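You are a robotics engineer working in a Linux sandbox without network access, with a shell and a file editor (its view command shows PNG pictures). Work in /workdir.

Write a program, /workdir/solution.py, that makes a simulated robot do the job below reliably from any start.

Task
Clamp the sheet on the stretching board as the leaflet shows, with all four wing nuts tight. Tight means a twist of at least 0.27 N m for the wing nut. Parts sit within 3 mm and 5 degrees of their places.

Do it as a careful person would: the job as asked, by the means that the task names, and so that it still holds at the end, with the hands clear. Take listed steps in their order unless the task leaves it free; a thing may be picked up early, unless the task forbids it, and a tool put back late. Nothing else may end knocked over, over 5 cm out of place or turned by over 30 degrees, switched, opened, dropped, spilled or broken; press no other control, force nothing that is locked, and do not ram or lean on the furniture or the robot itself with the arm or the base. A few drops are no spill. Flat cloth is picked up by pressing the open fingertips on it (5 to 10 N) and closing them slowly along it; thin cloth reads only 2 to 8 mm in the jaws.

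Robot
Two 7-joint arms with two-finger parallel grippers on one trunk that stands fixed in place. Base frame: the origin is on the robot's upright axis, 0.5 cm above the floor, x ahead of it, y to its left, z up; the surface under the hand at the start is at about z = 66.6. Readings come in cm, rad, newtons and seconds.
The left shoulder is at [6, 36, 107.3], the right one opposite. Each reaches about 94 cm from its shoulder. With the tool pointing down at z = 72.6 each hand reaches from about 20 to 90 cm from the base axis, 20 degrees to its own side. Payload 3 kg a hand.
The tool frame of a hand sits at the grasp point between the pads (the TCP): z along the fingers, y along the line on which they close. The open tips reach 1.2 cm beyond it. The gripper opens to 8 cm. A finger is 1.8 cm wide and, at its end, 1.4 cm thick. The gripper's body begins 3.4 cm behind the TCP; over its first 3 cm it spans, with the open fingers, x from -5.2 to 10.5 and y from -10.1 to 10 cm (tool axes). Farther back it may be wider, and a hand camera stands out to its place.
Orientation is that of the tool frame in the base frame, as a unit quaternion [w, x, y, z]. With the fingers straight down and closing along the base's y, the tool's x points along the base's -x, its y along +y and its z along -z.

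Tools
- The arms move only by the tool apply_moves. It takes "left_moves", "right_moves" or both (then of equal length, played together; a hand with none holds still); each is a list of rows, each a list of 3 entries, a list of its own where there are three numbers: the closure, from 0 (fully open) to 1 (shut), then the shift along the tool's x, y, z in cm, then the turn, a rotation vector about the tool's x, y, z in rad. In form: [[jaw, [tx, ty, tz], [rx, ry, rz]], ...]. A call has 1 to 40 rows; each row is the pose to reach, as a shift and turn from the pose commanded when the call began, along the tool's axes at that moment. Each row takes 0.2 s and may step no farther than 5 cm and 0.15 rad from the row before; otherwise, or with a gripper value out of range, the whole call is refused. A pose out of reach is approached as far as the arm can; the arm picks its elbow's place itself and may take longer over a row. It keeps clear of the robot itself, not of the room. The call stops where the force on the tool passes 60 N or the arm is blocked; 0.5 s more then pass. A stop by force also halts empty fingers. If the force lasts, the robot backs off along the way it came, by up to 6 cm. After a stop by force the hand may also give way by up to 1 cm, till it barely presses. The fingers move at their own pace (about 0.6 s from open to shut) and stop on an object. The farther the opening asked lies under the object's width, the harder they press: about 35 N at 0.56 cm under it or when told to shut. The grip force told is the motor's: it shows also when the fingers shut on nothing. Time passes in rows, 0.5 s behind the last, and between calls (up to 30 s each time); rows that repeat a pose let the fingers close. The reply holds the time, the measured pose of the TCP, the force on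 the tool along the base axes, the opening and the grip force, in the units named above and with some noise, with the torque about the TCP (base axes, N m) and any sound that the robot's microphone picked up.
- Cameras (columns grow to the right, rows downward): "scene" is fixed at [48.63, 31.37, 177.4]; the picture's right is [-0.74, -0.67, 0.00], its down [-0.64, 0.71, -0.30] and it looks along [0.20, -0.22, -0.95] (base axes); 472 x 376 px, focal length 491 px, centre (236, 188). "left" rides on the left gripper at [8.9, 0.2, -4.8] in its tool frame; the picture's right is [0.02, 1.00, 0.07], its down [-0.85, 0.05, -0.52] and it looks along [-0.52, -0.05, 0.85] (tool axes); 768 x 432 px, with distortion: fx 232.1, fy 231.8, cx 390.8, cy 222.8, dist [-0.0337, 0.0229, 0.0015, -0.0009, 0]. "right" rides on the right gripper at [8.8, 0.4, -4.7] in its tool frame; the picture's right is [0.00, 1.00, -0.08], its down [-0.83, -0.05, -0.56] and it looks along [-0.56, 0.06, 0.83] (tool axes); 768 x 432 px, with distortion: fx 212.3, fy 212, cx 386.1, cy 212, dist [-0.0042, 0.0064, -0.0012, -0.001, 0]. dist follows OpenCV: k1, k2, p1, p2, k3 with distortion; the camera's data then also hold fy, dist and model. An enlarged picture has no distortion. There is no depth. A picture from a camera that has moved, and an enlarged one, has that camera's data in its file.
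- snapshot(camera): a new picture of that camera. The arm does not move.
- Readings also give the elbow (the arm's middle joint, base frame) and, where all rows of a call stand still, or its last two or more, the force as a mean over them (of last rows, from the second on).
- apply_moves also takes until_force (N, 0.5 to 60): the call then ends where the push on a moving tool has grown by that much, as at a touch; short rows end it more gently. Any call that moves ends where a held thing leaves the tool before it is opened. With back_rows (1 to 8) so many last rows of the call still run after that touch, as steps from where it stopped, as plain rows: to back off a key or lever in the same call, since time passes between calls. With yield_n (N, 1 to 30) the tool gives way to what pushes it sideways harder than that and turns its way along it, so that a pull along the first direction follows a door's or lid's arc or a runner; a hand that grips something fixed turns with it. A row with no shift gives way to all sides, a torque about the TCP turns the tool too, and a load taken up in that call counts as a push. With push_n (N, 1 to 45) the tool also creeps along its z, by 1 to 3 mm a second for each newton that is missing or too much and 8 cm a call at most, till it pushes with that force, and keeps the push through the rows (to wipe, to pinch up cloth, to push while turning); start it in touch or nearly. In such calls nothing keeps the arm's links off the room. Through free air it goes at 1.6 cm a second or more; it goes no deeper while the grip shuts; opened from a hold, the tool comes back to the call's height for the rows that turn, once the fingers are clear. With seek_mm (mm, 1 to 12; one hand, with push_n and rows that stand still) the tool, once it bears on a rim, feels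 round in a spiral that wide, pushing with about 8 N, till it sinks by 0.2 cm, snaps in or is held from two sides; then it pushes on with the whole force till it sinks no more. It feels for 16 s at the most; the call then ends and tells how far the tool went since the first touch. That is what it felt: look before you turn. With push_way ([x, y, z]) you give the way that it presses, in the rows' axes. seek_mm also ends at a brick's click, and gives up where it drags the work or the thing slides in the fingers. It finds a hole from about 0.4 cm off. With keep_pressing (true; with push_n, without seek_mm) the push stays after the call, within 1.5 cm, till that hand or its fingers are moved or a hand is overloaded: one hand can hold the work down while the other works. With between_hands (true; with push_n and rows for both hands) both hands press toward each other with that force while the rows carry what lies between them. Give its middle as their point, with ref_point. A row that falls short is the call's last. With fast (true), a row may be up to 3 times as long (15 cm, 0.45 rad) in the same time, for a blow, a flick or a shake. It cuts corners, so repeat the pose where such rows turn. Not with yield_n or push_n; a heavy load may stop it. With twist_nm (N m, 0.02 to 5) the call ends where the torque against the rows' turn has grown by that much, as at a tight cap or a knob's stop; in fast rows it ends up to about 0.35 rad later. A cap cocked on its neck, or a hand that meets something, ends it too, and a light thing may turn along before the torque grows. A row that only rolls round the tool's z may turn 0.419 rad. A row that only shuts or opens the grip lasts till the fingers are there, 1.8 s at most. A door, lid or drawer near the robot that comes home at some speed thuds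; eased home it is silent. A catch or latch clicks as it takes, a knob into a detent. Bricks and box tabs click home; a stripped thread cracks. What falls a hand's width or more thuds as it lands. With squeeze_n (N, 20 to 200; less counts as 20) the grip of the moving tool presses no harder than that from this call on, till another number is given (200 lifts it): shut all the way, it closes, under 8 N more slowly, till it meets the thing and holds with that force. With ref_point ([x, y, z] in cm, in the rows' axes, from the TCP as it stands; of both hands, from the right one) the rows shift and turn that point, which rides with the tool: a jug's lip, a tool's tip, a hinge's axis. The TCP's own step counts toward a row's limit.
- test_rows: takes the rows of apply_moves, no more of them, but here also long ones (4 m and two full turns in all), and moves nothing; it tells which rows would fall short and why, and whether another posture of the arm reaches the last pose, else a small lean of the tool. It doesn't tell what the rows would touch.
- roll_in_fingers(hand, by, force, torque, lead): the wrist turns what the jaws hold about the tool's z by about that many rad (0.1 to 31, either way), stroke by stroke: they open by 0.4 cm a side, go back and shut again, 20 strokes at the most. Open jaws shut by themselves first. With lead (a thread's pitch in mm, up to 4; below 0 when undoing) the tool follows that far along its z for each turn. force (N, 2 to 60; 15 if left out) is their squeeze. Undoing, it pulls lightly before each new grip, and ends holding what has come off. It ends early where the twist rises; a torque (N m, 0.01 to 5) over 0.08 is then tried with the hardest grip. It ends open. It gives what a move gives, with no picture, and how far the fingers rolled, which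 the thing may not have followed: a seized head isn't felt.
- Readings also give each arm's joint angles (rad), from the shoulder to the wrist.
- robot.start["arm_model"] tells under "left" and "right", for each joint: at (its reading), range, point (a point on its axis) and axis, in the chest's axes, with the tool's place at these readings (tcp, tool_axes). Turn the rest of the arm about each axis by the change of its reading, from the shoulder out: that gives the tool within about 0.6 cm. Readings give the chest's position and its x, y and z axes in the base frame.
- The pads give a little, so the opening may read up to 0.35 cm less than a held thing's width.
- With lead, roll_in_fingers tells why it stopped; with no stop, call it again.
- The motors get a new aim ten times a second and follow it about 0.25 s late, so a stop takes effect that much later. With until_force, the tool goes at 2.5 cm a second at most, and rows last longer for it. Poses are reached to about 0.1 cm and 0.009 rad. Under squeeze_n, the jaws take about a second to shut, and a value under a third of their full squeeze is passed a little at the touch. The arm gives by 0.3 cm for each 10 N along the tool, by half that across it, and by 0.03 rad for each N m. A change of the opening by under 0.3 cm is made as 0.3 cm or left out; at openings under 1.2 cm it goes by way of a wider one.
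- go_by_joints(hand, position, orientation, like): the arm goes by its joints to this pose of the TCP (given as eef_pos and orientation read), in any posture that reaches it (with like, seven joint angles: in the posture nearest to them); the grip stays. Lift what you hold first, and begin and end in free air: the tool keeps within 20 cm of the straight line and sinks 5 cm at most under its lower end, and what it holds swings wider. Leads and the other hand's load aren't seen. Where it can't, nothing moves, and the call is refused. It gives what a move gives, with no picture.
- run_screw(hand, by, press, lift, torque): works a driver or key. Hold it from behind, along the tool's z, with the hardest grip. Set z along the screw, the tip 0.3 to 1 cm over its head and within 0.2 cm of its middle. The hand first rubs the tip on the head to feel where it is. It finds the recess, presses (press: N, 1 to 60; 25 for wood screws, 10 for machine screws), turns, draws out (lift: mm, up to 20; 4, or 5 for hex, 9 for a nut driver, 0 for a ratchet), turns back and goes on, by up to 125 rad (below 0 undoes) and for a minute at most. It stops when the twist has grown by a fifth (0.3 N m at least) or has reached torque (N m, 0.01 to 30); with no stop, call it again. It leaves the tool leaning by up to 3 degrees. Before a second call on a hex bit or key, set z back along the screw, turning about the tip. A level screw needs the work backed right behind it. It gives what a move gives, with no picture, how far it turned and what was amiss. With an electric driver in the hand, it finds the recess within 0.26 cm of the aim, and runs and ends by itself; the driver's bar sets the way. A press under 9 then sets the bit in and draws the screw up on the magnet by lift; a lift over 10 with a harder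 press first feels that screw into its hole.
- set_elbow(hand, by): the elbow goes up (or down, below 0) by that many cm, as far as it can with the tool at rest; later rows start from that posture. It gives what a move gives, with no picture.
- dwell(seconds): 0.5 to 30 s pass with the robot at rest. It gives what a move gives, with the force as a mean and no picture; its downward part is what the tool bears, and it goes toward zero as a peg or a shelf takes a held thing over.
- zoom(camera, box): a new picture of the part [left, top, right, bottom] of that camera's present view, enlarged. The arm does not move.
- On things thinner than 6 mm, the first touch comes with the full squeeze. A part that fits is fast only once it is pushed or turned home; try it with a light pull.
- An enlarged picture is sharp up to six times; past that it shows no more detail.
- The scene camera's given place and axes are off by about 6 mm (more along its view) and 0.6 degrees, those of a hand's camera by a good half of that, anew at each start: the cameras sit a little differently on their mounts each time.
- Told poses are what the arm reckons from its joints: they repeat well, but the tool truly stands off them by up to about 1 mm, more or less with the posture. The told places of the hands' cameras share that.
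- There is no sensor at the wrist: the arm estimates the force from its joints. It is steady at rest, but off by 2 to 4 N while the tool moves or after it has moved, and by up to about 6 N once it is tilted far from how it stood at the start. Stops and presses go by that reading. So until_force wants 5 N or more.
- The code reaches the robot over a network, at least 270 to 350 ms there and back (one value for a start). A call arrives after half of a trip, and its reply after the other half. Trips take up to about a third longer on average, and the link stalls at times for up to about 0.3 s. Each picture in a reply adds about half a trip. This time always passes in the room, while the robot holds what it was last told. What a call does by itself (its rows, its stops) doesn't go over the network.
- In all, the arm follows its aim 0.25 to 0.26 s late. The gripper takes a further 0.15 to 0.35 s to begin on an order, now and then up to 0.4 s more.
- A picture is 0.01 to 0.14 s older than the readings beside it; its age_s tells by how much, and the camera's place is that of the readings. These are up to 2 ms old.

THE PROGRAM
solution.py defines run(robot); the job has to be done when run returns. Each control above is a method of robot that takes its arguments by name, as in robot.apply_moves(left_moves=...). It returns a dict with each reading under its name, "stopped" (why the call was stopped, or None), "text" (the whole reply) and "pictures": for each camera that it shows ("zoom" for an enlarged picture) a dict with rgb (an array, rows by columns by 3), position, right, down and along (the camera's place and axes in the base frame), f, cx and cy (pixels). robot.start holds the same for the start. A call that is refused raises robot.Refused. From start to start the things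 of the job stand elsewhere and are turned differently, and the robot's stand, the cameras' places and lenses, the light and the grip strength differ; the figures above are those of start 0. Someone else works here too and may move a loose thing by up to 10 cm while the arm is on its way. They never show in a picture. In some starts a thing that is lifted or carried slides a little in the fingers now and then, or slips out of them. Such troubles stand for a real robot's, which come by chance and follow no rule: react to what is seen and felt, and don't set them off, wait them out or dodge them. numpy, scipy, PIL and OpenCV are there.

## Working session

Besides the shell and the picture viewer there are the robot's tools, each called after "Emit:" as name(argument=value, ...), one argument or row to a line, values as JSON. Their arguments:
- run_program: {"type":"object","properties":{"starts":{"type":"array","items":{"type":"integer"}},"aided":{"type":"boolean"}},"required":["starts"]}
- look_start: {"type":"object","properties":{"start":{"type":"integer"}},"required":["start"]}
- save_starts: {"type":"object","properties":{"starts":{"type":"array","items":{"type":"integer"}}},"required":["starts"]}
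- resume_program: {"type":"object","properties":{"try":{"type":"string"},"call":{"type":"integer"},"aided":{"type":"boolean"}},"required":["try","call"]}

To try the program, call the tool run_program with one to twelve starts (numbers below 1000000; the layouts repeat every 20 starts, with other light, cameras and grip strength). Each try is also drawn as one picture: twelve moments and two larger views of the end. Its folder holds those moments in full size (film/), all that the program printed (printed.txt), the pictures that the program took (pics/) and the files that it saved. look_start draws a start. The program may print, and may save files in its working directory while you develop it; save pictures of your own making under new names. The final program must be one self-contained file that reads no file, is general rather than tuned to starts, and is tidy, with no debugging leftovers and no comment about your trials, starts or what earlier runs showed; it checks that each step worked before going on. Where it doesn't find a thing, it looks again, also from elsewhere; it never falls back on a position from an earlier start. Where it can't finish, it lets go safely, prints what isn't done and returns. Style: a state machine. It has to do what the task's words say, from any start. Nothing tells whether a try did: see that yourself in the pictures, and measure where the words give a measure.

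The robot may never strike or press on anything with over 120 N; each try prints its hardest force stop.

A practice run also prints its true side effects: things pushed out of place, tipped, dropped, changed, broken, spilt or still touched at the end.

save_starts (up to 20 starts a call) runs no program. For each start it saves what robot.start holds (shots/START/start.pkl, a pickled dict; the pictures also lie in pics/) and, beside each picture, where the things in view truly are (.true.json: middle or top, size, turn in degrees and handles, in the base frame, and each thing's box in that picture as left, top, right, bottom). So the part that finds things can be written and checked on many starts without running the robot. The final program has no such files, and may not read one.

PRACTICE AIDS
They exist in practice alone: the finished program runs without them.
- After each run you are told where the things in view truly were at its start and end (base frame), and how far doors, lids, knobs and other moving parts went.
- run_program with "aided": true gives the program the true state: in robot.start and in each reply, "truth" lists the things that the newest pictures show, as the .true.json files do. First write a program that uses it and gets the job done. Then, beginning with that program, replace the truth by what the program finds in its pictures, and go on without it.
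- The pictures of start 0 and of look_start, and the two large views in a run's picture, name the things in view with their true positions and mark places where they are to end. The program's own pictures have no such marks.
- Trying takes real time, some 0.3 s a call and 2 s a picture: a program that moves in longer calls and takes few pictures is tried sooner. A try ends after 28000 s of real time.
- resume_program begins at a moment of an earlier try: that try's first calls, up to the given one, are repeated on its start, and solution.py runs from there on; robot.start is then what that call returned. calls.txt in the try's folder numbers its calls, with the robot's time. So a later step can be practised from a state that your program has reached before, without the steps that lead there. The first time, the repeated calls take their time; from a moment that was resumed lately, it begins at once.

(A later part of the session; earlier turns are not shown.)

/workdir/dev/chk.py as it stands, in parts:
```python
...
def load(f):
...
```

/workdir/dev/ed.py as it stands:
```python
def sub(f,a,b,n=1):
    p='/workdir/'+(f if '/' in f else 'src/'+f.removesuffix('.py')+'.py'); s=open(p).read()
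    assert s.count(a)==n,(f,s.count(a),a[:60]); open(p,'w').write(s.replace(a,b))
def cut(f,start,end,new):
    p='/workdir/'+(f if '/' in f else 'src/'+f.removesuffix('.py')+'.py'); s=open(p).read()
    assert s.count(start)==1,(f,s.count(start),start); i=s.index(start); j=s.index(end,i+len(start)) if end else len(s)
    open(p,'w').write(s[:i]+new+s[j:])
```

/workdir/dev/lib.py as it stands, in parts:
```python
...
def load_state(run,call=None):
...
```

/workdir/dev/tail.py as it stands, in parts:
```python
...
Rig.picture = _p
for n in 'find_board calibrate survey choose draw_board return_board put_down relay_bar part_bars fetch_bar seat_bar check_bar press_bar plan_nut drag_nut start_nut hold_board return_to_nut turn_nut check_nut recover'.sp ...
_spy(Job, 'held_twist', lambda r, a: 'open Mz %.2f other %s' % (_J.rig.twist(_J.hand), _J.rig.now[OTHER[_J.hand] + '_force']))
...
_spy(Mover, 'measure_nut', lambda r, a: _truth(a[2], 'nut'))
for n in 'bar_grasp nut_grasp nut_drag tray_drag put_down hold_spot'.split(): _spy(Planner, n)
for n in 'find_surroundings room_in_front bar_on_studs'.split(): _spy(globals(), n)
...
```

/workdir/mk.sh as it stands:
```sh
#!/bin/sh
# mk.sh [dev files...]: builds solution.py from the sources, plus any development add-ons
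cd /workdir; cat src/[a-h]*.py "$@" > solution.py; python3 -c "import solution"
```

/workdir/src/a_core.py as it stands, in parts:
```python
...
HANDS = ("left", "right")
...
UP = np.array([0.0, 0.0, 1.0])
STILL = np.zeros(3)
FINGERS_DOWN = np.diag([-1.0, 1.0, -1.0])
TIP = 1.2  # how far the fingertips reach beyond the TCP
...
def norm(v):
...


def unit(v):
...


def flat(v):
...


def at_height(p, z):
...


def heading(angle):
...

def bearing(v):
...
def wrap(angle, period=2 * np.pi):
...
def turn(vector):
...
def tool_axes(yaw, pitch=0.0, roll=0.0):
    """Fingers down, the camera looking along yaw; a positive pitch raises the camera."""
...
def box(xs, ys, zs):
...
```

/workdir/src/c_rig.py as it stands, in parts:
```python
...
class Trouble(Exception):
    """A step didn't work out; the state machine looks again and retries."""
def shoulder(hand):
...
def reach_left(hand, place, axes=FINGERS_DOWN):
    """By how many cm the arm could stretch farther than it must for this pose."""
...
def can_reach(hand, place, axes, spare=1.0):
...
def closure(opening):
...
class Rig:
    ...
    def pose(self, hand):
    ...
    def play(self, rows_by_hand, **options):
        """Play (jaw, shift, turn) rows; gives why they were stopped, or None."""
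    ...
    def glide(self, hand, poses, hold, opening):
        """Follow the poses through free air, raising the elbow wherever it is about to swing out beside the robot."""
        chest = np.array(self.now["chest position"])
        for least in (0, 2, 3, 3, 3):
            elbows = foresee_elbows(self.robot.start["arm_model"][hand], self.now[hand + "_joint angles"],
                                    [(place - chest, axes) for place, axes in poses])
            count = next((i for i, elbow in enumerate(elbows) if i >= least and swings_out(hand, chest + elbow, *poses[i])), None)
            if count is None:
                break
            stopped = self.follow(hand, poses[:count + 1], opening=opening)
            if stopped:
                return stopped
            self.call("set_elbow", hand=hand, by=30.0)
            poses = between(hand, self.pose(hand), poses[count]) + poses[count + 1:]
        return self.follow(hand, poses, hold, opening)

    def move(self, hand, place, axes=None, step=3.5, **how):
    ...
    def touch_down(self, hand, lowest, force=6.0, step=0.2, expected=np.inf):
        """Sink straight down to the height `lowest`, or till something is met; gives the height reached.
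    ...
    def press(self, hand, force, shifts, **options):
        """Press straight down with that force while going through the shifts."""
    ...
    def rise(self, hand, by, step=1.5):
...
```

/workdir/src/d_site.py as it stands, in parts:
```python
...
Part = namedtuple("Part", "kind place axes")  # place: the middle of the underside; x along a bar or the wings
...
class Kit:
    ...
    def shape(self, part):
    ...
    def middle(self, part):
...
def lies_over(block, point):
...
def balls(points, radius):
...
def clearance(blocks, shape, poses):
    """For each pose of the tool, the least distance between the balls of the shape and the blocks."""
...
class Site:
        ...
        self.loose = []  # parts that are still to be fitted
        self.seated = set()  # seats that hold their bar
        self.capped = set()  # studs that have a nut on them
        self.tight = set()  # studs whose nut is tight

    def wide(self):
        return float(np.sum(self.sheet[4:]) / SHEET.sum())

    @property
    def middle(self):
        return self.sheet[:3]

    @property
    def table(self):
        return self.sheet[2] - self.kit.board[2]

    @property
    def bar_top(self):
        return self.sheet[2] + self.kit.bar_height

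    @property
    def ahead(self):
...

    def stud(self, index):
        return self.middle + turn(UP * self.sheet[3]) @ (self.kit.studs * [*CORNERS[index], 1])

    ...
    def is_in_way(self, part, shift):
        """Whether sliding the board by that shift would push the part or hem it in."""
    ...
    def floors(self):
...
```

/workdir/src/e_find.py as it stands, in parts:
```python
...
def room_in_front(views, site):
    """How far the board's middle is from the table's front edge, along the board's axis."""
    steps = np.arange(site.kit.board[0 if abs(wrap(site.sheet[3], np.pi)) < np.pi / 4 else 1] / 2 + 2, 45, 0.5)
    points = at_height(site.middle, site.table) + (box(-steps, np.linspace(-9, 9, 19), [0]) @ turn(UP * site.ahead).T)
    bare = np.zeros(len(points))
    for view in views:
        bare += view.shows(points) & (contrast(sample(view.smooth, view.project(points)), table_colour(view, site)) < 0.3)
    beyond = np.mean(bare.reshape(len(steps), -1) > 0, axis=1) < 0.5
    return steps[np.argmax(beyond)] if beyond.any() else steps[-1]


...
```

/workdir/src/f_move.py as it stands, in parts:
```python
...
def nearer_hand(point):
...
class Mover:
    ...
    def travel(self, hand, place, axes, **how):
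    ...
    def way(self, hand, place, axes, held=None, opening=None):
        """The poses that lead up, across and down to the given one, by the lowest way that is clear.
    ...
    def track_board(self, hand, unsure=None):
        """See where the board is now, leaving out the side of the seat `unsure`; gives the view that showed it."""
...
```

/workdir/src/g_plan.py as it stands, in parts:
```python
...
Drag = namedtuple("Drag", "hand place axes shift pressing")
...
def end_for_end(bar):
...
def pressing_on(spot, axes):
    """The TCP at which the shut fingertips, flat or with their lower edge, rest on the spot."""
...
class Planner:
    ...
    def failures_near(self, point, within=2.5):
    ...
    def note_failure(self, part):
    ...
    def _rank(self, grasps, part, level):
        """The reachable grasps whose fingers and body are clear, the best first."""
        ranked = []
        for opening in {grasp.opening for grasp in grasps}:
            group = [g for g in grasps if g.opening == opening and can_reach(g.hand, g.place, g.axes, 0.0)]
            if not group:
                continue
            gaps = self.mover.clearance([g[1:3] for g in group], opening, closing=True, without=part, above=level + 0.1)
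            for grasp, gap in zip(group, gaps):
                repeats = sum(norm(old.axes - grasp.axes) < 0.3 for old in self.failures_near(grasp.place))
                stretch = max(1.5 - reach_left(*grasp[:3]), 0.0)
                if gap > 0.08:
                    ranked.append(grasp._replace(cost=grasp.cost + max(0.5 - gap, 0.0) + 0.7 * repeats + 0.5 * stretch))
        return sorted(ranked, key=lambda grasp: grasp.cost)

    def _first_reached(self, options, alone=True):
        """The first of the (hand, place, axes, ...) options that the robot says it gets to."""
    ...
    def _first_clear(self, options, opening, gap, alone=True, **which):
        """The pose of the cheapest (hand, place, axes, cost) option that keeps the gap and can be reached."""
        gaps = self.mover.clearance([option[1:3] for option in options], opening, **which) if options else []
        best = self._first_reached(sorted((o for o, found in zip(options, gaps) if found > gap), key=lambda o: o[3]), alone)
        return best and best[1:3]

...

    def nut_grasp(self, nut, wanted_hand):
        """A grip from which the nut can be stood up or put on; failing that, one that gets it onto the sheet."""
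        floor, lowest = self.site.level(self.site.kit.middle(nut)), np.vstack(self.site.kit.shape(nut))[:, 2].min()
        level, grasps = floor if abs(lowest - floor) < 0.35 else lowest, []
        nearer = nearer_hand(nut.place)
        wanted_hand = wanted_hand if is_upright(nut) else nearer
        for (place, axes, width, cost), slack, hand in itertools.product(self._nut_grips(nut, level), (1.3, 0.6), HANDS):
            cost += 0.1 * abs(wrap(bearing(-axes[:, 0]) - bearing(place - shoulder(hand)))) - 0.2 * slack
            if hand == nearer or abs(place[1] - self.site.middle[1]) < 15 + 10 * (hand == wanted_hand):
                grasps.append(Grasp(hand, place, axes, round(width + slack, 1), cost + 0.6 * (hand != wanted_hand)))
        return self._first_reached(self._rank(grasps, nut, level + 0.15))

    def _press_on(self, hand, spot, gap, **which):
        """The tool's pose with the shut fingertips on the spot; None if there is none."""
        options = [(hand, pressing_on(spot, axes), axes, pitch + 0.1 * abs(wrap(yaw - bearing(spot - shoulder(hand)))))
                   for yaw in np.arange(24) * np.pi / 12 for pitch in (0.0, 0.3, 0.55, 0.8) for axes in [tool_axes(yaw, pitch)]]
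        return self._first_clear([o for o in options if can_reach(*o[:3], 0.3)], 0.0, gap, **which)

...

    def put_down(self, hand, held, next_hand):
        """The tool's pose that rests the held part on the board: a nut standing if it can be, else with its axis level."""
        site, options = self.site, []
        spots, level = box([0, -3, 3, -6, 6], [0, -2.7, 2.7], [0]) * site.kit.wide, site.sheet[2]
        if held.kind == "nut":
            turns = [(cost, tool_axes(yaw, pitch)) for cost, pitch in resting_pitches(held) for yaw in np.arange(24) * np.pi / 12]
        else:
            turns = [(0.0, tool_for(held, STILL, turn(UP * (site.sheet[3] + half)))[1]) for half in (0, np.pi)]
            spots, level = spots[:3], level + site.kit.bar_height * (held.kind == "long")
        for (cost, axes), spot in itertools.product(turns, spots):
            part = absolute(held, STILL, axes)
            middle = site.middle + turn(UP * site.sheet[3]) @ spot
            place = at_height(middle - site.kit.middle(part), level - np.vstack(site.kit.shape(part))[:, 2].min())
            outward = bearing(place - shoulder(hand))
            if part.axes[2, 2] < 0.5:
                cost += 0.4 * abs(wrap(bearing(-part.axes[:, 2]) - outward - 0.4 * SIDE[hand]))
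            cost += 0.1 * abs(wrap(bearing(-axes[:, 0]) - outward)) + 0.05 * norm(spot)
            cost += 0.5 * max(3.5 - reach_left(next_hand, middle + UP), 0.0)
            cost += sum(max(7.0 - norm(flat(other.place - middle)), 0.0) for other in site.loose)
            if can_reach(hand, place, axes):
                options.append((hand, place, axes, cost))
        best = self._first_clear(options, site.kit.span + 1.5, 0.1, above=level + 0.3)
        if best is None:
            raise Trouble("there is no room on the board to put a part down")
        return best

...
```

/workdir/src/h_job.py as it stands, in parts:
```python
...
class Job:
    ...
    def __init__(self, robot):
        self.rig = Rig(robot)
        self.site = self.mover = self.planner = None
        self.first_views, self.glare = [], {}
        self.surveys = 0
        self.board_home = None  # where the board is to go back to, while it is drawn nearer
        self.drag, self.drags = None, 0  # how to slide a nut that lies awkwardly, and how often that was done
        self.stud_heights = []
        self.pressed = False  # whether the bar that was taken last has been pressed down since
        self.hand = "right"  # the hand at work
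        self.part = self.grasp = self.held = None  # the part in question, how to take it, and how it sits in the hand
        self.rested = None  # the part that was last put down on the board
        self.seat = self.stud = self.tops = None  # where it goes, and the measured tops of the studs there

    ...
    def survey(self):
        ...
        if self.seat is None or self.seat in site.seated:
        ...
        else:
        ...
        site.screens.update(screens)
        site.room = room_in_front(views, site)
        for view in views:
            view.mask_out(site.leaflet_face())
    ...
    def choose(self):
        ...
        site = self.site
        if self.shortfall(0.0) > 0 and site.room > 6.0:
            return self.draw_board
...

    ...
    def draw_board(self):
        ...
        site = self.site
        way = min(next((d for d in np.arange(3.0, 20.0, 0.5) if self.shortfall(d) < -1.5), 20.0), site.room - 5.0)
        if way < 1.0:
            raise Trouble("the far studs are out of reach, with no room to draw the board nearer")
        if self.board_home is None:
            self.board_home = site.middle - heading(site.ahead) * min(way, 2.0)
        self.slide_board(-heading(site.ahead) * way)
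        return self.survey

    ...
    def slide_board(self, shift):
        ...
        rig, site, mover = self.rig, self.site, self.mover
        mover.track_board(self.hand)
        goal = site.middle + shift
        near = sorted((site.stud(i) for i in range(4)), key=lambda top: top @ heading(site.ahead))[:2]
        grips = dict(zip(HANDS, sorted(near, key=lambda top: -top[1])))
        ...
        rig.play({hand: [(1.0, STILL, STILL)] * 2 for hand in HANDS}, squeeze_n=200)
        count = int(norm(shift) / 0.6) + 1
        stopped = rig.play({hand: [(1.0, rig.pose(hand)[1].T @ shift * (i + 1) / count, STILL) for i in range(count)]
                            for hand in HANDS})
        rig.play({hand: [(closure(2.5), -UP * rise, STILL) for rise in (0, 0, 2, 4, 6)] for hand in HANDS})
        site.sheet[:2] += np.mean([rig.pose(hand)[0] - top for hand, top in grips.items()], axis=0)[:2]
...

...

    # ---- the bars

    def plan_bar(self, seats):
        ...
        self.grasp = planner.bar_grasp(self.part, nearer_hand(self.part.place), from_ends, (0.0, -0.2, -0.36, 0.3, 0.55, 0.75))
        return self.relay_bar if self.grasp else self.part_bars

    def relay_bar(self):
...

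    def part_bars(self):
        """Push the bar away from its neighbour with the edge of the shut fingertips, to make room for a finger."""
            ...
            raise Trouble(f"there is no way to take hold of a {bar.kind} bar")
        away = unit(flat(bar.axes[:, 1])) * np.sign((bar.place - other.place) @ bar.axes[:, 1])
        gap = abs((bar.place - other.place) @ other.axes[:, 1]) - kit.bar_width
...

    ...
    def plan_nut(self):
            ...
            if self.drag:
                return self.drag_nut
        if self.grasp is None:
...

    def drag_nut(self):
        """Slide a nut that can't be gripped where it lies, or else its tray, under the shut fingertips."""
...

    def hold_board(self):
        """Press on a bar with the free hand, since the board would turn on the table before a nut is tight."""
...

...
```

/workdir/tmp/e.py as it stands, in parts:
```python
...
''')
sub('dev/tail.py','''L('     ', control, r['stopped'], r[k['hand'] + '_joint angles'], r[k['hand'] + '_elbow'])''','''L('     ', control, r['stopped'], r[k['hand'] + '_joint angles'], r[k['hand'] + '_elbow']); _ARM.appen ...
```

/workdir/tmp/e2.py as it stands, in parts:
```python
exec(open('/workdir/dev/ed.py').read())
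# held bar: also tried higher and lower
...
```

```bash
cd /workdir && cp -r src tmp/src_031 && cat > tmp/e3.py <<'E'
exec(open('/workdir/dev/ed.py').read())
cut('g_plan','    def _press_on(self','    def put_down(self','''    def _drag(self, part, spot, shift, pressing, gap=0.15):
        """The easiest way to set the shut fingertips on the spot and shift them with the hand clear; None if there is none."""
        hand, options = nearer_hand(part.place), []
        skews = np.arange(24) * np.pi / 12 if pressing else (0, 0.3, -0.3, np.pi, np.pi + 0.3, np.pi - 0.3)
        for skew, pitch in itertools.product(skews, (0.0, 0.3, -0.3, 0.55, 0.8)):
            axes = tool_axes(bearing(shift) + skew, pitch)
            place = pressing_on(spot, axes)
            askew = abs(wrap(bearing(-axes[:, 0]) - bearing(spot - shoulder(hand))))
            if can_reach(hand, place, axes, 0.3) and can_reach(hand, place + shift, axes, 0.3):
                options.append((hand, place, axes, abs(pitch) + 0.1 * askew + (not pressing) * abs(np.sin(skew))))
        shares = np.linspace(0, 1, int(norm(shift)) + 2)
        poses = [(place + share * shift, axes) for _, place, axes, _ in options for share in shares]
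        gaps = self.mover.clearance(poses, 0.0, without=part, above=spot[2] - 0.1).reshape(-1, len(shares)).min(axis=1)
        clear = sorted((o[3] + max(0.8 - found, 0.0), i) for i, (o, found) in enumerate(zip(options, gaps)) if found > gap)
        best = self._first_reached([options[i] for _, i in clear])
        return best and Drag(*best[:3], shift, pressing)

    def nut_drag(self, nut):
        """How to slide a nut that no grip suits nearer and into the open: sweeping it from behind, or else pressing on it."""
        kit, hand, level = self.site.kit, nearer_hand(nut.place), self._level_under(nut)
        hub = nut.place + nut.axes[:, 2] * 0.5 * kit.high
        blocks = self.site.blocks(without=nut, above=hub[2] - 0.3)

        def worth(shift):
            gaps = clearance(blocks, balls([STILL], 0.0), [(kit.middle(nut) + s * shift, np.eye(3)) for s in (0.3, 0.6, 1)])
            return min(gaps.min(), 1.5) + 0.5 * min(gaps[-1], 3.5) + 0.2 * min(reach_left(hand, hub + shift), 3.0)
        shifts = sorted((4.5 * heading(a) for a in np.arange(24) * np.pi / 12), key=worth, reverse=True)
        shifts = [shift for shift in shifts[:8] if worth(shift) > worth(shifts[0]) - 0.4]
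        sweeps = [(at_height(kit.middle(nut) - unit(shift) * (kit.span / 2 + 1.25), level + height), 1.3 * shift, False)
                  for shift in shifts for height in (0.25, kit.tray[2] - kit.tray_floor + 0.25)]
        presses = [(hub + 0.55 * kit.wide * UP - 0.08 * shift, shift, True, gap) for gap in (0.2, -0.25) for shift in shifts]
        tries = presses + sweeps if len(self.failures_near(nut.place)) % 3 == 2 else sweeps + presses
        self.note_failure(nut)  # at this place
        return next(filter(None, (self._drag(nut, *how) for how in tries)), None)

    def tray_drag(self, nut):
        """The same for the tray in which a nut lies out of reach: it is pressed inside its near rim, and drawn only once."""
        hand = nearer_hand(nut.place)
        inward = unit(flat(shoulder(hand) - nut.place))
        for tray, nearer in itertools.product(self.site.floors()[1:], np.arange(16.0, 0.0, -0.5)):
            spot = tray.middle + (tray.half[2] + 0.2) * UP + nearer * inward
            if hand not in self.trays_drawn and lies_over(tray, self.site.kit.middle(nut)) and lies_over(tray, spot):
                drag = self._drag(nut, spot, 0.1 * inward, True)
                if drag:
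                    self.trays_drawn.add(hand)
                    return drag._replace(shift=3.8 * inward)
        return None

    def bar_drag(self, bar):
        """How to slide a hemmed-in bar by the least shift that makes room for a finger on each side of it."""
        site, hand = self.site, nearer_hand(bar.place)
        (length, width, height), which = site.kit.size[bar.kind], {"without": bar, "above": bar.place[2] + 0.4}
        blocks, body = site.blocks(**which), balls(box(np.linspace(-0.5, 0.5, 25) * length, [0], [height / 2]), width / 2)
        grips = [(bar.place + bar.axes @ [share * length, 0, TIP + 0.3], way.axes @ FINGERS_DOWN)
                 for share in (-0.25, 0, 0.25) for way in (bar, end_for_end(bar))]
        for shift in sorted(map(flat, box(np.arange(-20, 21, 2), np.arange(-4, 5), [0]) @ bar.axes.T), key=norm)[1:]:
            gaps = clearance(blocks, body, [(bar.place + share * shift, bar.axes) for share in np.linspace(0, 1, 9)])
            poses = [(place + shift, axes) for place, axes in grips if can_reach(hand, place + shift, axes)]
            if (gaps.min() > min(gaps[0], 0.3) - 0.2 and (site.middle - bar.place - shift) @ heading(site.ahead) < site.room - 5
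                    and any(self.mover.clearance(poses, width + 1.2, closing=True, **which) > 0.4)):
                drag = self._drag(bar, bar.place + height * UP, shift, True)
                if drag:
                    return drag
        return None

''')
sub('g_plan','''        floor, lowest = self.site.level(self.site.kit.middle(nut)), np.vstack(self.site.kit.shape(nut))[:, 2].min()
        level, grasps = floor if abs(lowest - floor) < 0.35 else lowest, []
''','''        level, grasps = self._level_under(nut), []
''')
sub('g_plan','''    def nut_grasp(self''','''    def _level_under(self, nut):
        floor, lowest = self.site.level(self.site.kit.middle(nut)), np.vstack(self.site.kit.shape(nut))[:, 2].min()
        return floor if abs(lowest - floor) < 0.35 else lowest

    def nut_grasp(self''')
sub('g_plan',', opening, **which) if options else []',', opening, **which)')
sub('g_plan','''            if not group:
                continue
''','')
sub('d_site','''for place, axes in poses])
    gaps =''','''for place, axes in poses]).reshape(-1, len(shape), 3)
    gaps =''')
sub('d_site','''    def stud(self, index):''','''    @property
    def front(self):
        """How far the board's front edge is from its middle."""
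        return self.kit.board[0 if abs(wrap(self.sheet[3], np.pi)) < np.pi / 4 else 1] / 2

    def stud(self, index):''')
sub('e_find','site.kit.board[0 if abs(wrap(site.sheet[3], np.pi)) < np.pi / 4 else 1] / 2 + 2','site.front + 2')
sub('h_job','''        site.room = room_in_front(views, site)
''','''        if self.board_home is None:
            site.room = room_in_front(views, site)
''')
sub('h_job','and site.room > 6.0:','and site.room > site.front:')
sub('h_job','site.room - 5.0)','site.room - site.front + 1.5)')
cut('h_job','        count = int(norm(shift) / 0.6) + 1','        rig.play({hand: [(closure(2.5)','''        lift = 0.5 * UP * (site.room < site.front)  # so that its feet can't catch on the table's edge
        steps = [share * shift + lift for share in np.linspace(0, 1, int(norm(shift) / 0.6) + 2)] + [shift]
        stopped = rig.play({hand: [(1.0, step @ rig.pose(hand)[1], STILL) for step in steps] for hand in HANDS}, until_force=35)
''')
sub('h_job','''        mover.track_board(self.hand)
        if norm(site.middle - goal) > 1.5:''','''        mover.track_board(self.hand)
        site.room += (site.middle - goal + shift) @ heading(site.ahead)
        if norm(site.middle - goal) > 1.5:''')
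cut('h_job','    def drag_nut(self):','    def hold_board(','')
sub('h_job','''    # ---- the bars
''','''    def slide_part(self):
        """Carry out self.drag: slide a part that can't be gripped where it lies, with the shut fingertips."""
        rig, (hand, place, axes, shift, pressing) = self.rig, self.drag
        self.hand, self.drags = hand, self.drags + 1
        self.mover.travel(hand, place + 2 * UP, axes, opening=0.0)
        if pressing:
            rig.touch_down(hand, place[2] - 0.9, expected=place[2] + 0.5)
            rig.press(hand, 10.0, [share * shift for share in np.linspace(0, 1, int(norm(shift) / 0.6) + 6)])
        else:
            rig.touch_down(hand, place[2], expected=place[2] + 0.1)
            rig.move(hand, rig.pose(hand)[0] + shift, step=0.4, until_force=12)
        rig.rise(hand, 4.0)
        return self.survey

    # ---- the bars
''')
sub('h_job','return self.drag_nut','return self.slide_part')
sub('h_job','# how to slide a nut that','# how to slide a part that')
sub('h_job','''        return self.relay_bar if self.grasp else self.part_bars
''','''        return self.relay_bar if self.grasp else self.free_bar
''')
cut('h_job','    def part_bars(self):','        away = unit(flat(bar.axes[:, 1]))','''    def neighbour(self):
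        """The loose bar that lies close beside the one in question, if any."""
        bar, width = self.part, self.site.kit.bar_width
        return next((other for other in self.site.loose if other.kind != "nut" and other is not bar
                     and np.all(np.abs((bar.place - other.place) @ other.axes) < [12, width + 3, 2])), None)

    def free_bar(self):
        """Choose how to make room around a bar that no grip suits."""
        site, bar = self.site, self.part
        self.planner.note_failure(bar)
        if self.neighbour() is not None and len(self.planner.failures_near(bar.place)) < 3:
            return self.part_bars
        self.drag = self.planner.bar_drag(bar)
        if self.drag:
            return self.slide_part
        if (bar.place - site.middle) @ heading(site.ahead) > site.front and site.is_in_way(bar, 3 * heading(site.ahead)):
            return self.draw_board
        raise Trouble(f"there is no way to take hold of a {bar.kind} bar")

    def part_bars(self):
        """Push the bar away from its neighbour with the edge of the shut fingertips, to make room for a finger."""
        rig, kit, bar, other = self.rig, self.site.kit, self.part, self.neighbour()
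        hand = self.hand = nearer_hand(bar.place)
''')
sub('dev/tail.py','drag_nut','slide_part free_bar')
sub('dev/tail.py','nut_drag tray_drag','nut_drag tray_drag bar_drag')
E
python3 tmp/e3.py && ./mk.sh dev/tail.py && cat > tmp/u7.py <<'E'
exec(open('/workdir/dev/lib.py').read())
def show(d): return d and (d.hand,d.place,'yaw %.2f pitch %.2f'%(bearing(-d.axes[:,0]),np.arcsin(d.axes[2,0])),d.shift,d.pressing)
for run in ('031_start211','029_start146'):
    s,m,pl=load_state(run); bar=[p for p in s.loose if p.kind!='nut'][0]; t=time.time(); print(run,bar.place,s.room,show(pl.bar_drag(bar)),time.time()-t, s.is_in_way(bar,3*heading(s.ahead)))
s.loose=[bar:=bar._replace(place=at_height(bar.place,s.table),axes=turn(UP*bearing(bar.axes[:,0])))]
for i in range(3):
    s.sheet[:3]-=3*heading(s.ahead); print(show(pl.bar_drag(bar)))
s,m,pl=load_state('031_start225',309)
x=unit([0.44,0.85,0.29]); z=unit([0.88,-0.47,0.02]); z=unit(z-x*(x@z)); nut=Part('nut',np.array([91.49,17.14,79.64]),np.column_stack([x,np.cross(z,x),z]))
s.loose=[p for p in s.loose if norm(p.place-nut.place)>3]+[nut]; t=time.time(); print(show(pl.nut_drag(nut)),time.time()-t)
nut=nut._replace(place=np.array([96.3,36.1,80.2])); s.loose=[nut]; print(show(pl.nut_drag(nut)),show(pl.tray_drag(nut)))
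for run in ('031_start211','031_start225'): print(list(pickle.load(open(f'/workdir/runs/{run}/states.pkl','rb'))))
E
python3 tmp/u7.py
```

```text
031_start211 [59.693  4.398 81.793] 33.518136513158026 ('left', array([59.693,  4.398, 84.684]), 'yaw -1.67 pitch 0.00', array([-11.941,   1.184,   0.   ]), True) 0.2744884490966797 False
029_start146 [82.394 -1.574 72.542] 33.9517137444963 None 0.14098572731018066 True
None
None
None
('left', array([92.475, 16.846, 81.773]), 'yaw 2.88 pitch 0.55', array([-4.5,  0. ,  0. ]), True) 0.09671974182128906
None ('left', array([80.704, 30.679, 81.177]), 'yaw -2.09 pitch 0.30', array([-3.8  , -0.004,  0.   ]), True)
[52, 96, 138, 184, 225, 248, 269, 290, 311, 332, 353]
[52, 84, 124, 163, 203, 252, 309, 338, 370, 415, 437, 454, 528, 546, 582, 614, 646, 690, 738, 774, 806, 838]
```

```bash
cd /workdir && ls && wc -l src/*.py solution.py && cat mk.sh && ls runs | tail -20
```

```text
dev
mk.sh
pics
runs
shots
solution.py
src
start0
tmp
   276 src/a_core.py
    99 src/b_sheet.py
   302 src/c_rig.py
   230 src/d_site.py
   335 src/e_find.py
   164 src/f_move.py
   300 src/g_plan.py
   606 src/h_job.py
  2409 solution.py
  4721 total
#!/bin/sh
# mk.sh [dev files...]: builds solution.py from the sources, plus any development add-ons
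cd /workdir; cat src/[a-h]*.py "$@" > solution.py; python3 -c "import solution"
028_start199
028_start200
028_start202
029_start146
029_start185
029_start197
029_start201
029_start203
029_start205
029_start206
029_start210
030_start210
031_start146
031_start201
031_start206
031_start211
031_start213
031_start214
031_start215
031_start225
```

Emit:
run_program(
  starts=[211,225,215,245,220,222,228,232],
  aided=true,
)

```text
start 211: the program ran to its end; ended at 1891 s after 812 calls; force stops 1, the hardest at 60 N; side effects: none; picture: runs/032_start211/film.png
truly, at the start (base frame, cm): stretching board middle [60.2, -9.5, 84.2], turned 175.0 degrees; short clamp bar middle [57.1, 19.4, 83.2], turned 171.0 degrees; long clamp bar middle [58.1, 13.3, 83.2], turned -11.0 degrees; short clamp bar middle [54.3, -43.1, 83.2], turned 163.0 degrees; long clamp bar middle [53.9, -36.2, 83.2], turned 169.0 degrees; wing nut middle [47.0, 31.7, 82.5], turned 149.0 degrees; wing nut middle [53.1, 33.5, 82.5], turned 65.0 degrees; wing nut middle [51.4, -47.7, 83.2], turned -5.0 degrees; wing nut middle [61.3, -53.7, 83.2], turned 164.0 degrees; clamp bar tray middle [59.4, 18.7, 82.4], turned -94.0 degrees; wing nut tray middle [53.2, -43.9, 82.4], turned -101.0 degrees; stretcher leaflet middle [89.3, -18.8, 96.7], turned -94.0 degrees
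truly, at the end (base frame, cm): stretching board middle [60.6, -9.2, 84.2], turned 172.0 degrees; short clamp bar middle [47.2, -7.4, 84.7], turned 82.0 degrees; long clamp bar middle [61.8, 0.4, 84.7], turned -8.0 degrees; short clamp bar middle [73.9, -11.0, 84.7], turned -98.0 degrees; long clamp bar middle [59.2, -18.7, 84.7], turned 172.0 degrees; wing nut middle [48.5, 2.1, 86.5], turned -138.0 degrees; wing nut middle [75.1, -1.4, 86.5], turned 147.0 degrees; wing nut middle [72.6, -20.4, 86.5], turned 56.0 degrees; wing nut middle [46.0, -16.9, 86.5], turned -133.0 degrees; wing nut tray middle [53.2, -43.9, 82.4], turned -101.0 degrees; clamp bar tray middle [59.4, 18.7, 82.4], turned -94.0 degrees
put_down: stopped in row 7 (right hand): the held thing left the tool; the commanded pose is now the measured one
put_down: stopped in row 17 (right hand): the held thing left the tool; the commanded pose is now the measured one
Done: all four bars are in place and all four wing nuts are tight.

start 225: the program ran to its end; ended at 1129 s after 564 calls; force stops 0; side effects: none; picture: runs/032_start225/film.png
truly, at the start (base frame, cm): stretching board middle [79.5, 3.6, 81.2], turned -125.0 degrees; short clamp bar middle [96.3, 30.3, 80.3], turned -29.0 degrees; long clamp bar middle [90.9, 24.2, 80.3], turned 141.0 degrees; short clamp bar middle [61.3, -20.8, 80.3], turned -31.0 degrees; long clamp bar middle [65.7, -15.0, 80.3], turned 134.0 degrees; wing nut middle [92.4, 16.7, 79.6], turned 63.0 degrees; wing nut middle [96.3, 36.1, 80.2], turned -111.0 degrees; wing nut middle [72.6, -15.0, 79.6], turned -35.0 degrees; wing nut middle [65.1, -29.3, 80.2], turned -174.0 degrees; wing nut tray middle [60.3, -19.7, 79.5],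 turned -131.0 degrees
truly, at the end (base frame, cm): stretching board middle [67.2, 12.3, 81.2], turned -125.0 degrees; short clamp bar middle [74.9, 23.0, 81.6], turned -35.0 degrees; long clamp bar middle [96.2, 27.8, 80.3], turned 142.0 degrees; short clamp bar middle [59.6, 1.7, 81.6], turned -35.0 degrees; long clamp bar middle [65.7, -15.0, 80.3], turned 134.0 degrees; wing nut middle [92.4, 16.7, 79.6], turned 63.0 degrees; wing nut middle [96.2, 35.8, 80.2], turned -110.0 degrees; wing nut middle [72.6, -15.0, 79.6], turned -35.0 degrees; wing nut middle [64.8, -29.3, 80.2], turned -174.0 degrees; wing nut tray middle [60.3, -19.7, 79.5], turned -131.0 degrees
fetch_bar: the long part is no longer where it was seen
fetch_bar: a stud isn't where the sheet says it is
fetch_bar: a stud isn't where the sheet says it is
fetch_bar: a stud isn't where the sheet says it is
fetch_bar: a stud isn't where the sheet says it is
fetch_bar: a stud isn't where the sheet says it is
fetch_bar: a stud isn't where the sheet says it is
fetch_bar: a stud isn't where the sheet says it is
fetch_bar: a stud isn't where the sheet says it is
Not done: 2 bars are not in place and 4 wing nuts are not tight.

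start 215: the program ran to its end; ended at 1593 s after 683 calls; force stops 0; side effects: none; picture: runs/032_start215/film.png
truly, at the start (base frame, cm): stretching board middle [60.0, 7.6, 70.7], turned 14.0 degrees; short clamp bar middle [61.3, 35.5, 69.9], turned 165.0 degrees; long clamp bar middle [61.2, 29.4, 69.9], turned 174.0 degrees; short clamp bar middle [59.3, -19.1, 69.9], turned -180.0 degrees; long clamp bar middle [60.9, -15.2, 69.9], turned 179.0 degrees; wing nut middle [62.6, 47.9, 69.4], turned 172.0 degrees; wing nut middle [54.0, 46.5, 69.4], turned -55.0 degrees; wing nut middle [63.2, -36.0, 69.4], turned 69.0 degrees; wing nut middle [64.9, -28.2, 69.9], turned -1.0 degrees; clamp bar tray middle [61.5, 33.6, 69.3], turned -86.0 degrees; wing nut tray middle [58.5, -20.9, 69.3], turned -100.0 degrees; stretcher leaflet middle [88.2, 6.8, 80.5], turned -90.0 degrees
truly, at the end (base frame, cm): stretching board middle [60.4, 7.9, 70.7], turned 11.0 degrees; short clamp bar middle [72.1, 10.1, 71.1], turned 101.0 degrees; long clamp bar middle [58.9, 16.1, 71.1], turned -169.0 degrees; short clamp bar middle [48.8, 5.6, 71.1], turned -79.0 degrees; long clamp bar middle [62.0, -0.4, 71.1], turned -169.0 degrees; wing nut middle [70.4, 18.3, 72.7], turned 142.0 degrees; wing nut middle [47.3, 13.9, 72.7], turned 40.0 degrees; wing nut middle [50.4, -2.6, 72.7], turned -43.0 degrees; wing nut middle [73.6, 1.8, 72.7], turned 54.0 degrees; wing nut tray middle [58.6, -20.9, 69.3], turned -99.0 degrees; clamp bar tray middle [61.5, 33.6, 69.3], turned -86.0 degrees; sample pan tin middle [56.0, -63.1, 68.0], turned -19.0 degrees
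truly, parts that move: teal mailer left inner wall turns from 90 (shut) to 0 (open) degrees: -0 at the start, -0 to -0 on the way, -0 at the end
Done: all four bars are in place and all four wing nuts are tight.

start 245: the program ran to its end; ended at 2622 s after 1202 calls; force stops 0; side effects: none; picture: runs/032_start245/film.png
truly, at the start (base frame, cm): stretching board middle [79.5, 3.6, 81.2], turned -125.0 degrees; short clamp bar middle [96.3, 30.3, 80.3], turned -29.0 degrees; long clamp bar middle [90.9, 24.2, 80.3], turned 141.0 degrees; short clamp bar middle [61.3, -20.8, 80.3], turned -31.0 degrees; long clamp bar middle [65.7, -15.0, 80.3], turned 134.0 degrees; wing nut middle [93.0, 16.7, 79.7], turned 52.0 degrees; wing nut middle [96.3, 36.1, 80.2], turned -111.0 degrees; wing nut middle [72.3, -14.6, 79.6], turned -39.0 degrees; wing nut middle [65.1, -29.3, 80.2], turned -174.0 degrees; wing nut tray middle [60.3, -19.7, 79.5], turned -131.0 degrees
truly, at the end (base frame, cm): stretching board middle [77.9, 4.7, 81.2], turned -125.0 degrees; short clamp bar middle [85.3, 15.6, 81.6], turned -35.0 degrees; long clamp bar middle [85.5, -0.5, 81.6], turned 55.0 degrees; short clamp bar middle [70.4, -6.1, 81.6], turned -34.0 degrees; long clamp bar middle [70.2, 10.1, 81.7], turned 55.0 degrees; wing nut middle [92.4, 15.2, 79.6], turned 68.0 degrees; wing nut middle [77.6, 20.8, 83.4], turned -149.0 degrees; wing nut middle [93.0, 10.2, 83.4], turned -163.0 degrees; wing nut middle [78.1, -11.3, 83.4], turned 154.0 degrees; wing nut tray middle [60.3, -19.7, 79.5], turned -131.0 degrees; sample pan tin middle [34.1, -62.0, 75.0], turned -53.0 degrees
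truly, parts that move: teal mailer left inner wall turns from 90 (shut) to 0 (open) degrees: -0 at the start, -0 to -0 on the way, -0 at the end; teal mailer left wall top turns from 90 (shut) to 0 (open) degrees: -0 at the start, -0 to -0 on the way, -0 at the end; teal mailer left outer wall turns from 90 (shut) to 0 (open) degrees: -0 at the start, -0 to -0 on the way, -0 at the end; teal mailer left back ear turns from 90 (shut) to 0 (open) degrees: 0 at the start, 0 to 0 on the way, 0 at the end; teal mailer left front ear turns from 90 (shut) to 0 (open) degrees: -0 at the start, -0 to -0 on the way, -0 at the end; teal mailer left lid wing turns from 90 (shut) to 0 (open) degrees: 0 at the start, 0 to 0 on the way, 0 at the end
plan_nut: there is no way to get at a wing nut
plan_nut: there is no way to get at a wing nut
plan_nut: there is no way to get at a wing nut
plan_nut: there is no way to get at a wing nut
plan_nut: there is no way to get at a wing nut
plan_nut: there is no way to get at a wing nut
plan_nut: there is no way to get at a wing nut
choose: no loose wing nut is in sight
plan_nut: there is no way to get at a wing nut
Not done: 0 bars are not in place and 1 wing nuts are not tight.

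start 220: the program ran to its end; ended at 1991 s after 866 calls; force stops 1, the hardest at 60 N; side effects: none; picture: runs/032_start220/film.png
truly, at the start (base frame, cm): stretching board middle [76.0, 2.5, 68.6], turned -11.0 degrees; short clamp bar middle [77.8, 32.6, 67.8], turned 157.0 degrees; long clamp bar middle [74.8, 26.8, 67.8], turned 153.0 degrees; short clamp bar middle [69.4, -23.4, 67.8], turned 152.0 degrees; long clamp bar middle [73.0, -19.5, 67.8], turned 147.0 degrees; wing nut middle [83.0, 46.8, 67.2], turned 105.0 degrees; wing nut middle [66.2, 19.8, 67.2], turned 15.0 degrees; wing nut middle [76.3, -41.8, 67.2], turned -59.0 degrees; wing nut middle [61.1, -27.0, 67.8], turned 126.0 degrees; wing nut tray middle [69.9, -23.0, 67.2], turned -117.0 degrees; clamp bar tray middle [80.0, 32.1, 67.2], turned -116.0 degrees
truly, at the end (base frame, cm): stretching board middle [74.4, 2.5, 68.6], turned -15.0 degrees; short clamp bar middle [63.3, 5.5, 69.0], turned 75.0 degrees; long clamp bar middle [76.6, 10.4, 69.0], turned 165.0 degrees; short clamp bar middle [85.5, -0.4, 69.0], turned -105.0 degrees; long clamp bar middle [72.3, -5.4, 69.0], turned 165.0 degrees; wing nut middle [65.5, 13.4, 70.6], turned -38.0 degrees; wing nut middle [87.6, 7.5, 70.6], turned 47.0 degrees; wing nut middle [61.3, -2.4, 70.6], turned -134.0 degrees; wing nut middle [83.4, -8.3, 70.6], turned 130.0 degrees; wing nut tray middle [69.9, -23.0, 67.2], turned -117.0 degrees; clamp bar tray middle [80.0, 32.1, 67.2], turned -116.0 degrees; sample pan tin middle [74.4, -63.3, 65.1], turned 35.0 degrees
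plan_nut: stopped in row 2 (right hand): the force on the tool passed its limit at 60 N (the readings are from after the stop); the commanded pose is now the measured one
plan_nut: the nut part is no longer where it was seen
put_down: stopped in row 6 (left hand): the held thing left the tool; the commanded pose is now the measured one
Done: all four bars are in place and all four wing nuts are tight.

start 222: the program ran to its end; ended at 1575 s after 684 calls; force stops 0; side effects: none; picture: runs/032_start222/film.png
truly, at the start (base frame, cm): stretching board middle [51.4, 12.7, 82.5], turned -146.0 degrees; short clamp bar middle [43.9, 43.6, 81.5], turned -155.0 degrees; long clamp bar middle [48.1, 40.4, 81.5], turned -152.0 degrees; short clamp bar middle [59.2, -17.1, 81.5], turned 173.0 degrees; long clamp bar middle [57.0, -9.1, 81.5], turned -171.0 degrees; wing nut middle [39.7, 56.8, 80.9], turned -167.0 degrees; wing nut middle [53.5, 55.8, 81.5], turned 143.0 degrees; wing nut middle [51.6, -36.0, 80.9], turned 78.0 degrees; wing nut middle [66.4, -32.0, 80.9], turned -150.0 degrees; wing nut tray middle [58.4, -16.8, 80.8], turned -80.0 degrees; clamp bar tray middle [44.7, 45.2, 80.8], turned -66.0 degrees
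truly, at the end (base frame, cm): stretching board middle [51.6, 12.9, 82.5], turned -147.0 degrees; short clamp bar middle [63.4, 20.5, 82.9], turned 123.0 degrees; long clamp bar middle [46.3, 21.3, 82.9], turned -147.0 degrees; short clamp bar middle [40.0, 5.3, 82.9], turned -57.0 degrees; long clamp bar middle [57.1, 4.6, 82.9], turned -147.0 degrees; wing nut middle [58.0, 28.7, 84.7], turned -93.0 degrees; wing nut middle [68.7, 12.1, 84.7], turned -41.0 degrees; wing nut middle [45.3, -3.0, 84.7], turned 59.0 degrees; wing nut middle [34.6, 13.6, 84.7], turned -53.0 degrees; clamp bar tray middle [44.7, 45.2, 80.8], turned -66.0 degrees; wing nut tray middle [58.4, -16.8, 80.8], turned -80.0 degrees
truly, parts that move: teal mailer left inner wall turns from 90 (shut) to 0 (open) degrees: -0 at the start, -0 to -0 on the way, -0 at the end
put_down: stopped in row 8 (left hand): the held thing left the tool; the commanded pose is now the measured one
Done: all four bars are in place and all four wing nuts are tight.

start 228: the program ran to its end; ended at 1638 s after 717 calls; force stops 0; side effects: none; picture: runs/032_start228/film.png
truly, at the start (base frame, cm): stretching board middle [60.2, -2.1, 87.7], turned -89.0 degrees; short clamp bar middle [55.3, 30.9, 86.7], turned -3.0 degrees; long clamp bar middle [58.4, 23.1, 86.7], turned -176.0 degrees; short clamp bar middle [63.9, -34.2, 86.7], turned -177.0 degrees; long clamp bar middle [65.1, -24.5, 86.7], turned -174.0 degrees; wing nut middle [50.6, 44.4, 85.9], turned -7.0 degrees; wing nut middle [45.6, 45.7, 85.9], turned 90.0 degrees; wing nut middle [68.9, -45.8, 85.9], turned 2.0 degrees; wing nut middle [58.6, -41.0, 86.5], turned -156.0 degrees; clamp bar tray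 middle [56.4, 30.3, 85.8], turned -81.0 degrees; wing nut tray middle [65.4, -32.0, 85.8], turned -78.0 degrees; stretcher leaflet middle [92.4, 8.5, 100.4], turned -83.0 degrees
truly, at the end (base frame, cm): stretching board middle [60.9, -1.5, 87.7], turned -91.0 degrees; short clamp bar middle [61.0, 12.0, 88.2], turned -1.0 degrees; long clamp bar middle [51.4, -1.4, 88.2], turned 89.0 degrees; short clamp bar middle [60.8, -14.9, 88.2], turned 180.0 degrees; long clamp bar middle [70.5, -1.5, 88.2], turned -91.0 degrees; wing nut middle [51.2, -14.8, 90.3], turned -81.0 degrees; wing nut middle [70.6, 11.8, 90.3], turned -57.0 degrees; wing nut middle [51.5, 12.1, 90.3], turned 125.0 degrees; wing nut middle [70.3, -15.0, 90.3], turned 92.0 degrees; clamp bar tray middle [56.4, 30.3, 85.8], turned -81.0 degrees; wing nut tray middle [65.4, -32.0, 85.8], turned -78.0 degrees
plan_nut: a finger came down on something
Done: all four bars are in place and all four wing nuts are tight.

start 232: the program ran to its end; ended at 1739 s after 736 calls; force stops 0; side effects: none; picture: runs/032_start232/film.png
truly, at the start (base frame, cm): stretching board middle [45.7, 6.4, 86.0], turned 87.0 degrees; short clamp bar middle [51.8, 38.8, 84.9], turned -176.0 degrees; long clamp bar middle [51.9, 31.1, 84.9], turned 9.0 degrees; short clamp bar middle [43.7, -25.4, 84.9], turned 163.0 degrees; long clamp bar middle [44.7, -15.0, 84.9], turned -1.0 degrees; wing nut middle [52.8, 44.8, 84.8], turned 93.0 degrees; wing nut middle [66.2, 45.8, 84.8], turned -101.0 degrees; wing nut middle [57.9, -31.5, 84.8], turned 89.0 degrees; wing nut middle [41.1, -45.3, 84.1], turned -57.0 degrees; clamp bar tray middle [52.7, 37.4, 84.1], turned -85.0 degrees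; stretcher leaflet middle [81.7, 0.7, 98.5], turned -98.0 degrees; wing nut tray middle [45.1, -23.3, 84.1], turned -93.0 degrees
truly, at the end (base frame, cm): stretching board middle [46.1, 6.6, 86.0], turned 86.0 degrees; short clamp bar middle [47.1, 20.5, 86.5], turned 176.0 degrees; long clamp bar middle [36.2, 7.3, 86.5], turned 86.0 degrees; short clamp bar middle [45.1, -7.4, 86.5], turned 176.0 degrees; long clamp bar middle [56.1, 5.7, 86.5], turned 86.0 degrees; wing nut middle [37.3, 21.2, 88.6], turned 172.0 degrees; wing nut middle [57.0, 19.7, 88.6], turned -179.0 degrees; wing nut middle [55.0, -8.0, 88.5], turned -165.0 degrees; wing nut middle [35.2, -6.6, 88.5], turned 25.0 degrees; clamp bar tray middle [52.7, 37.4, 84.1], turned -85.0 degrees; wing nut tray middle [45.1, -23.3, 84.1], turned -93.0 degrees
plan_nut: a finger came down on something
Done: all four bars are in place and all four wing nuts are tight.
```

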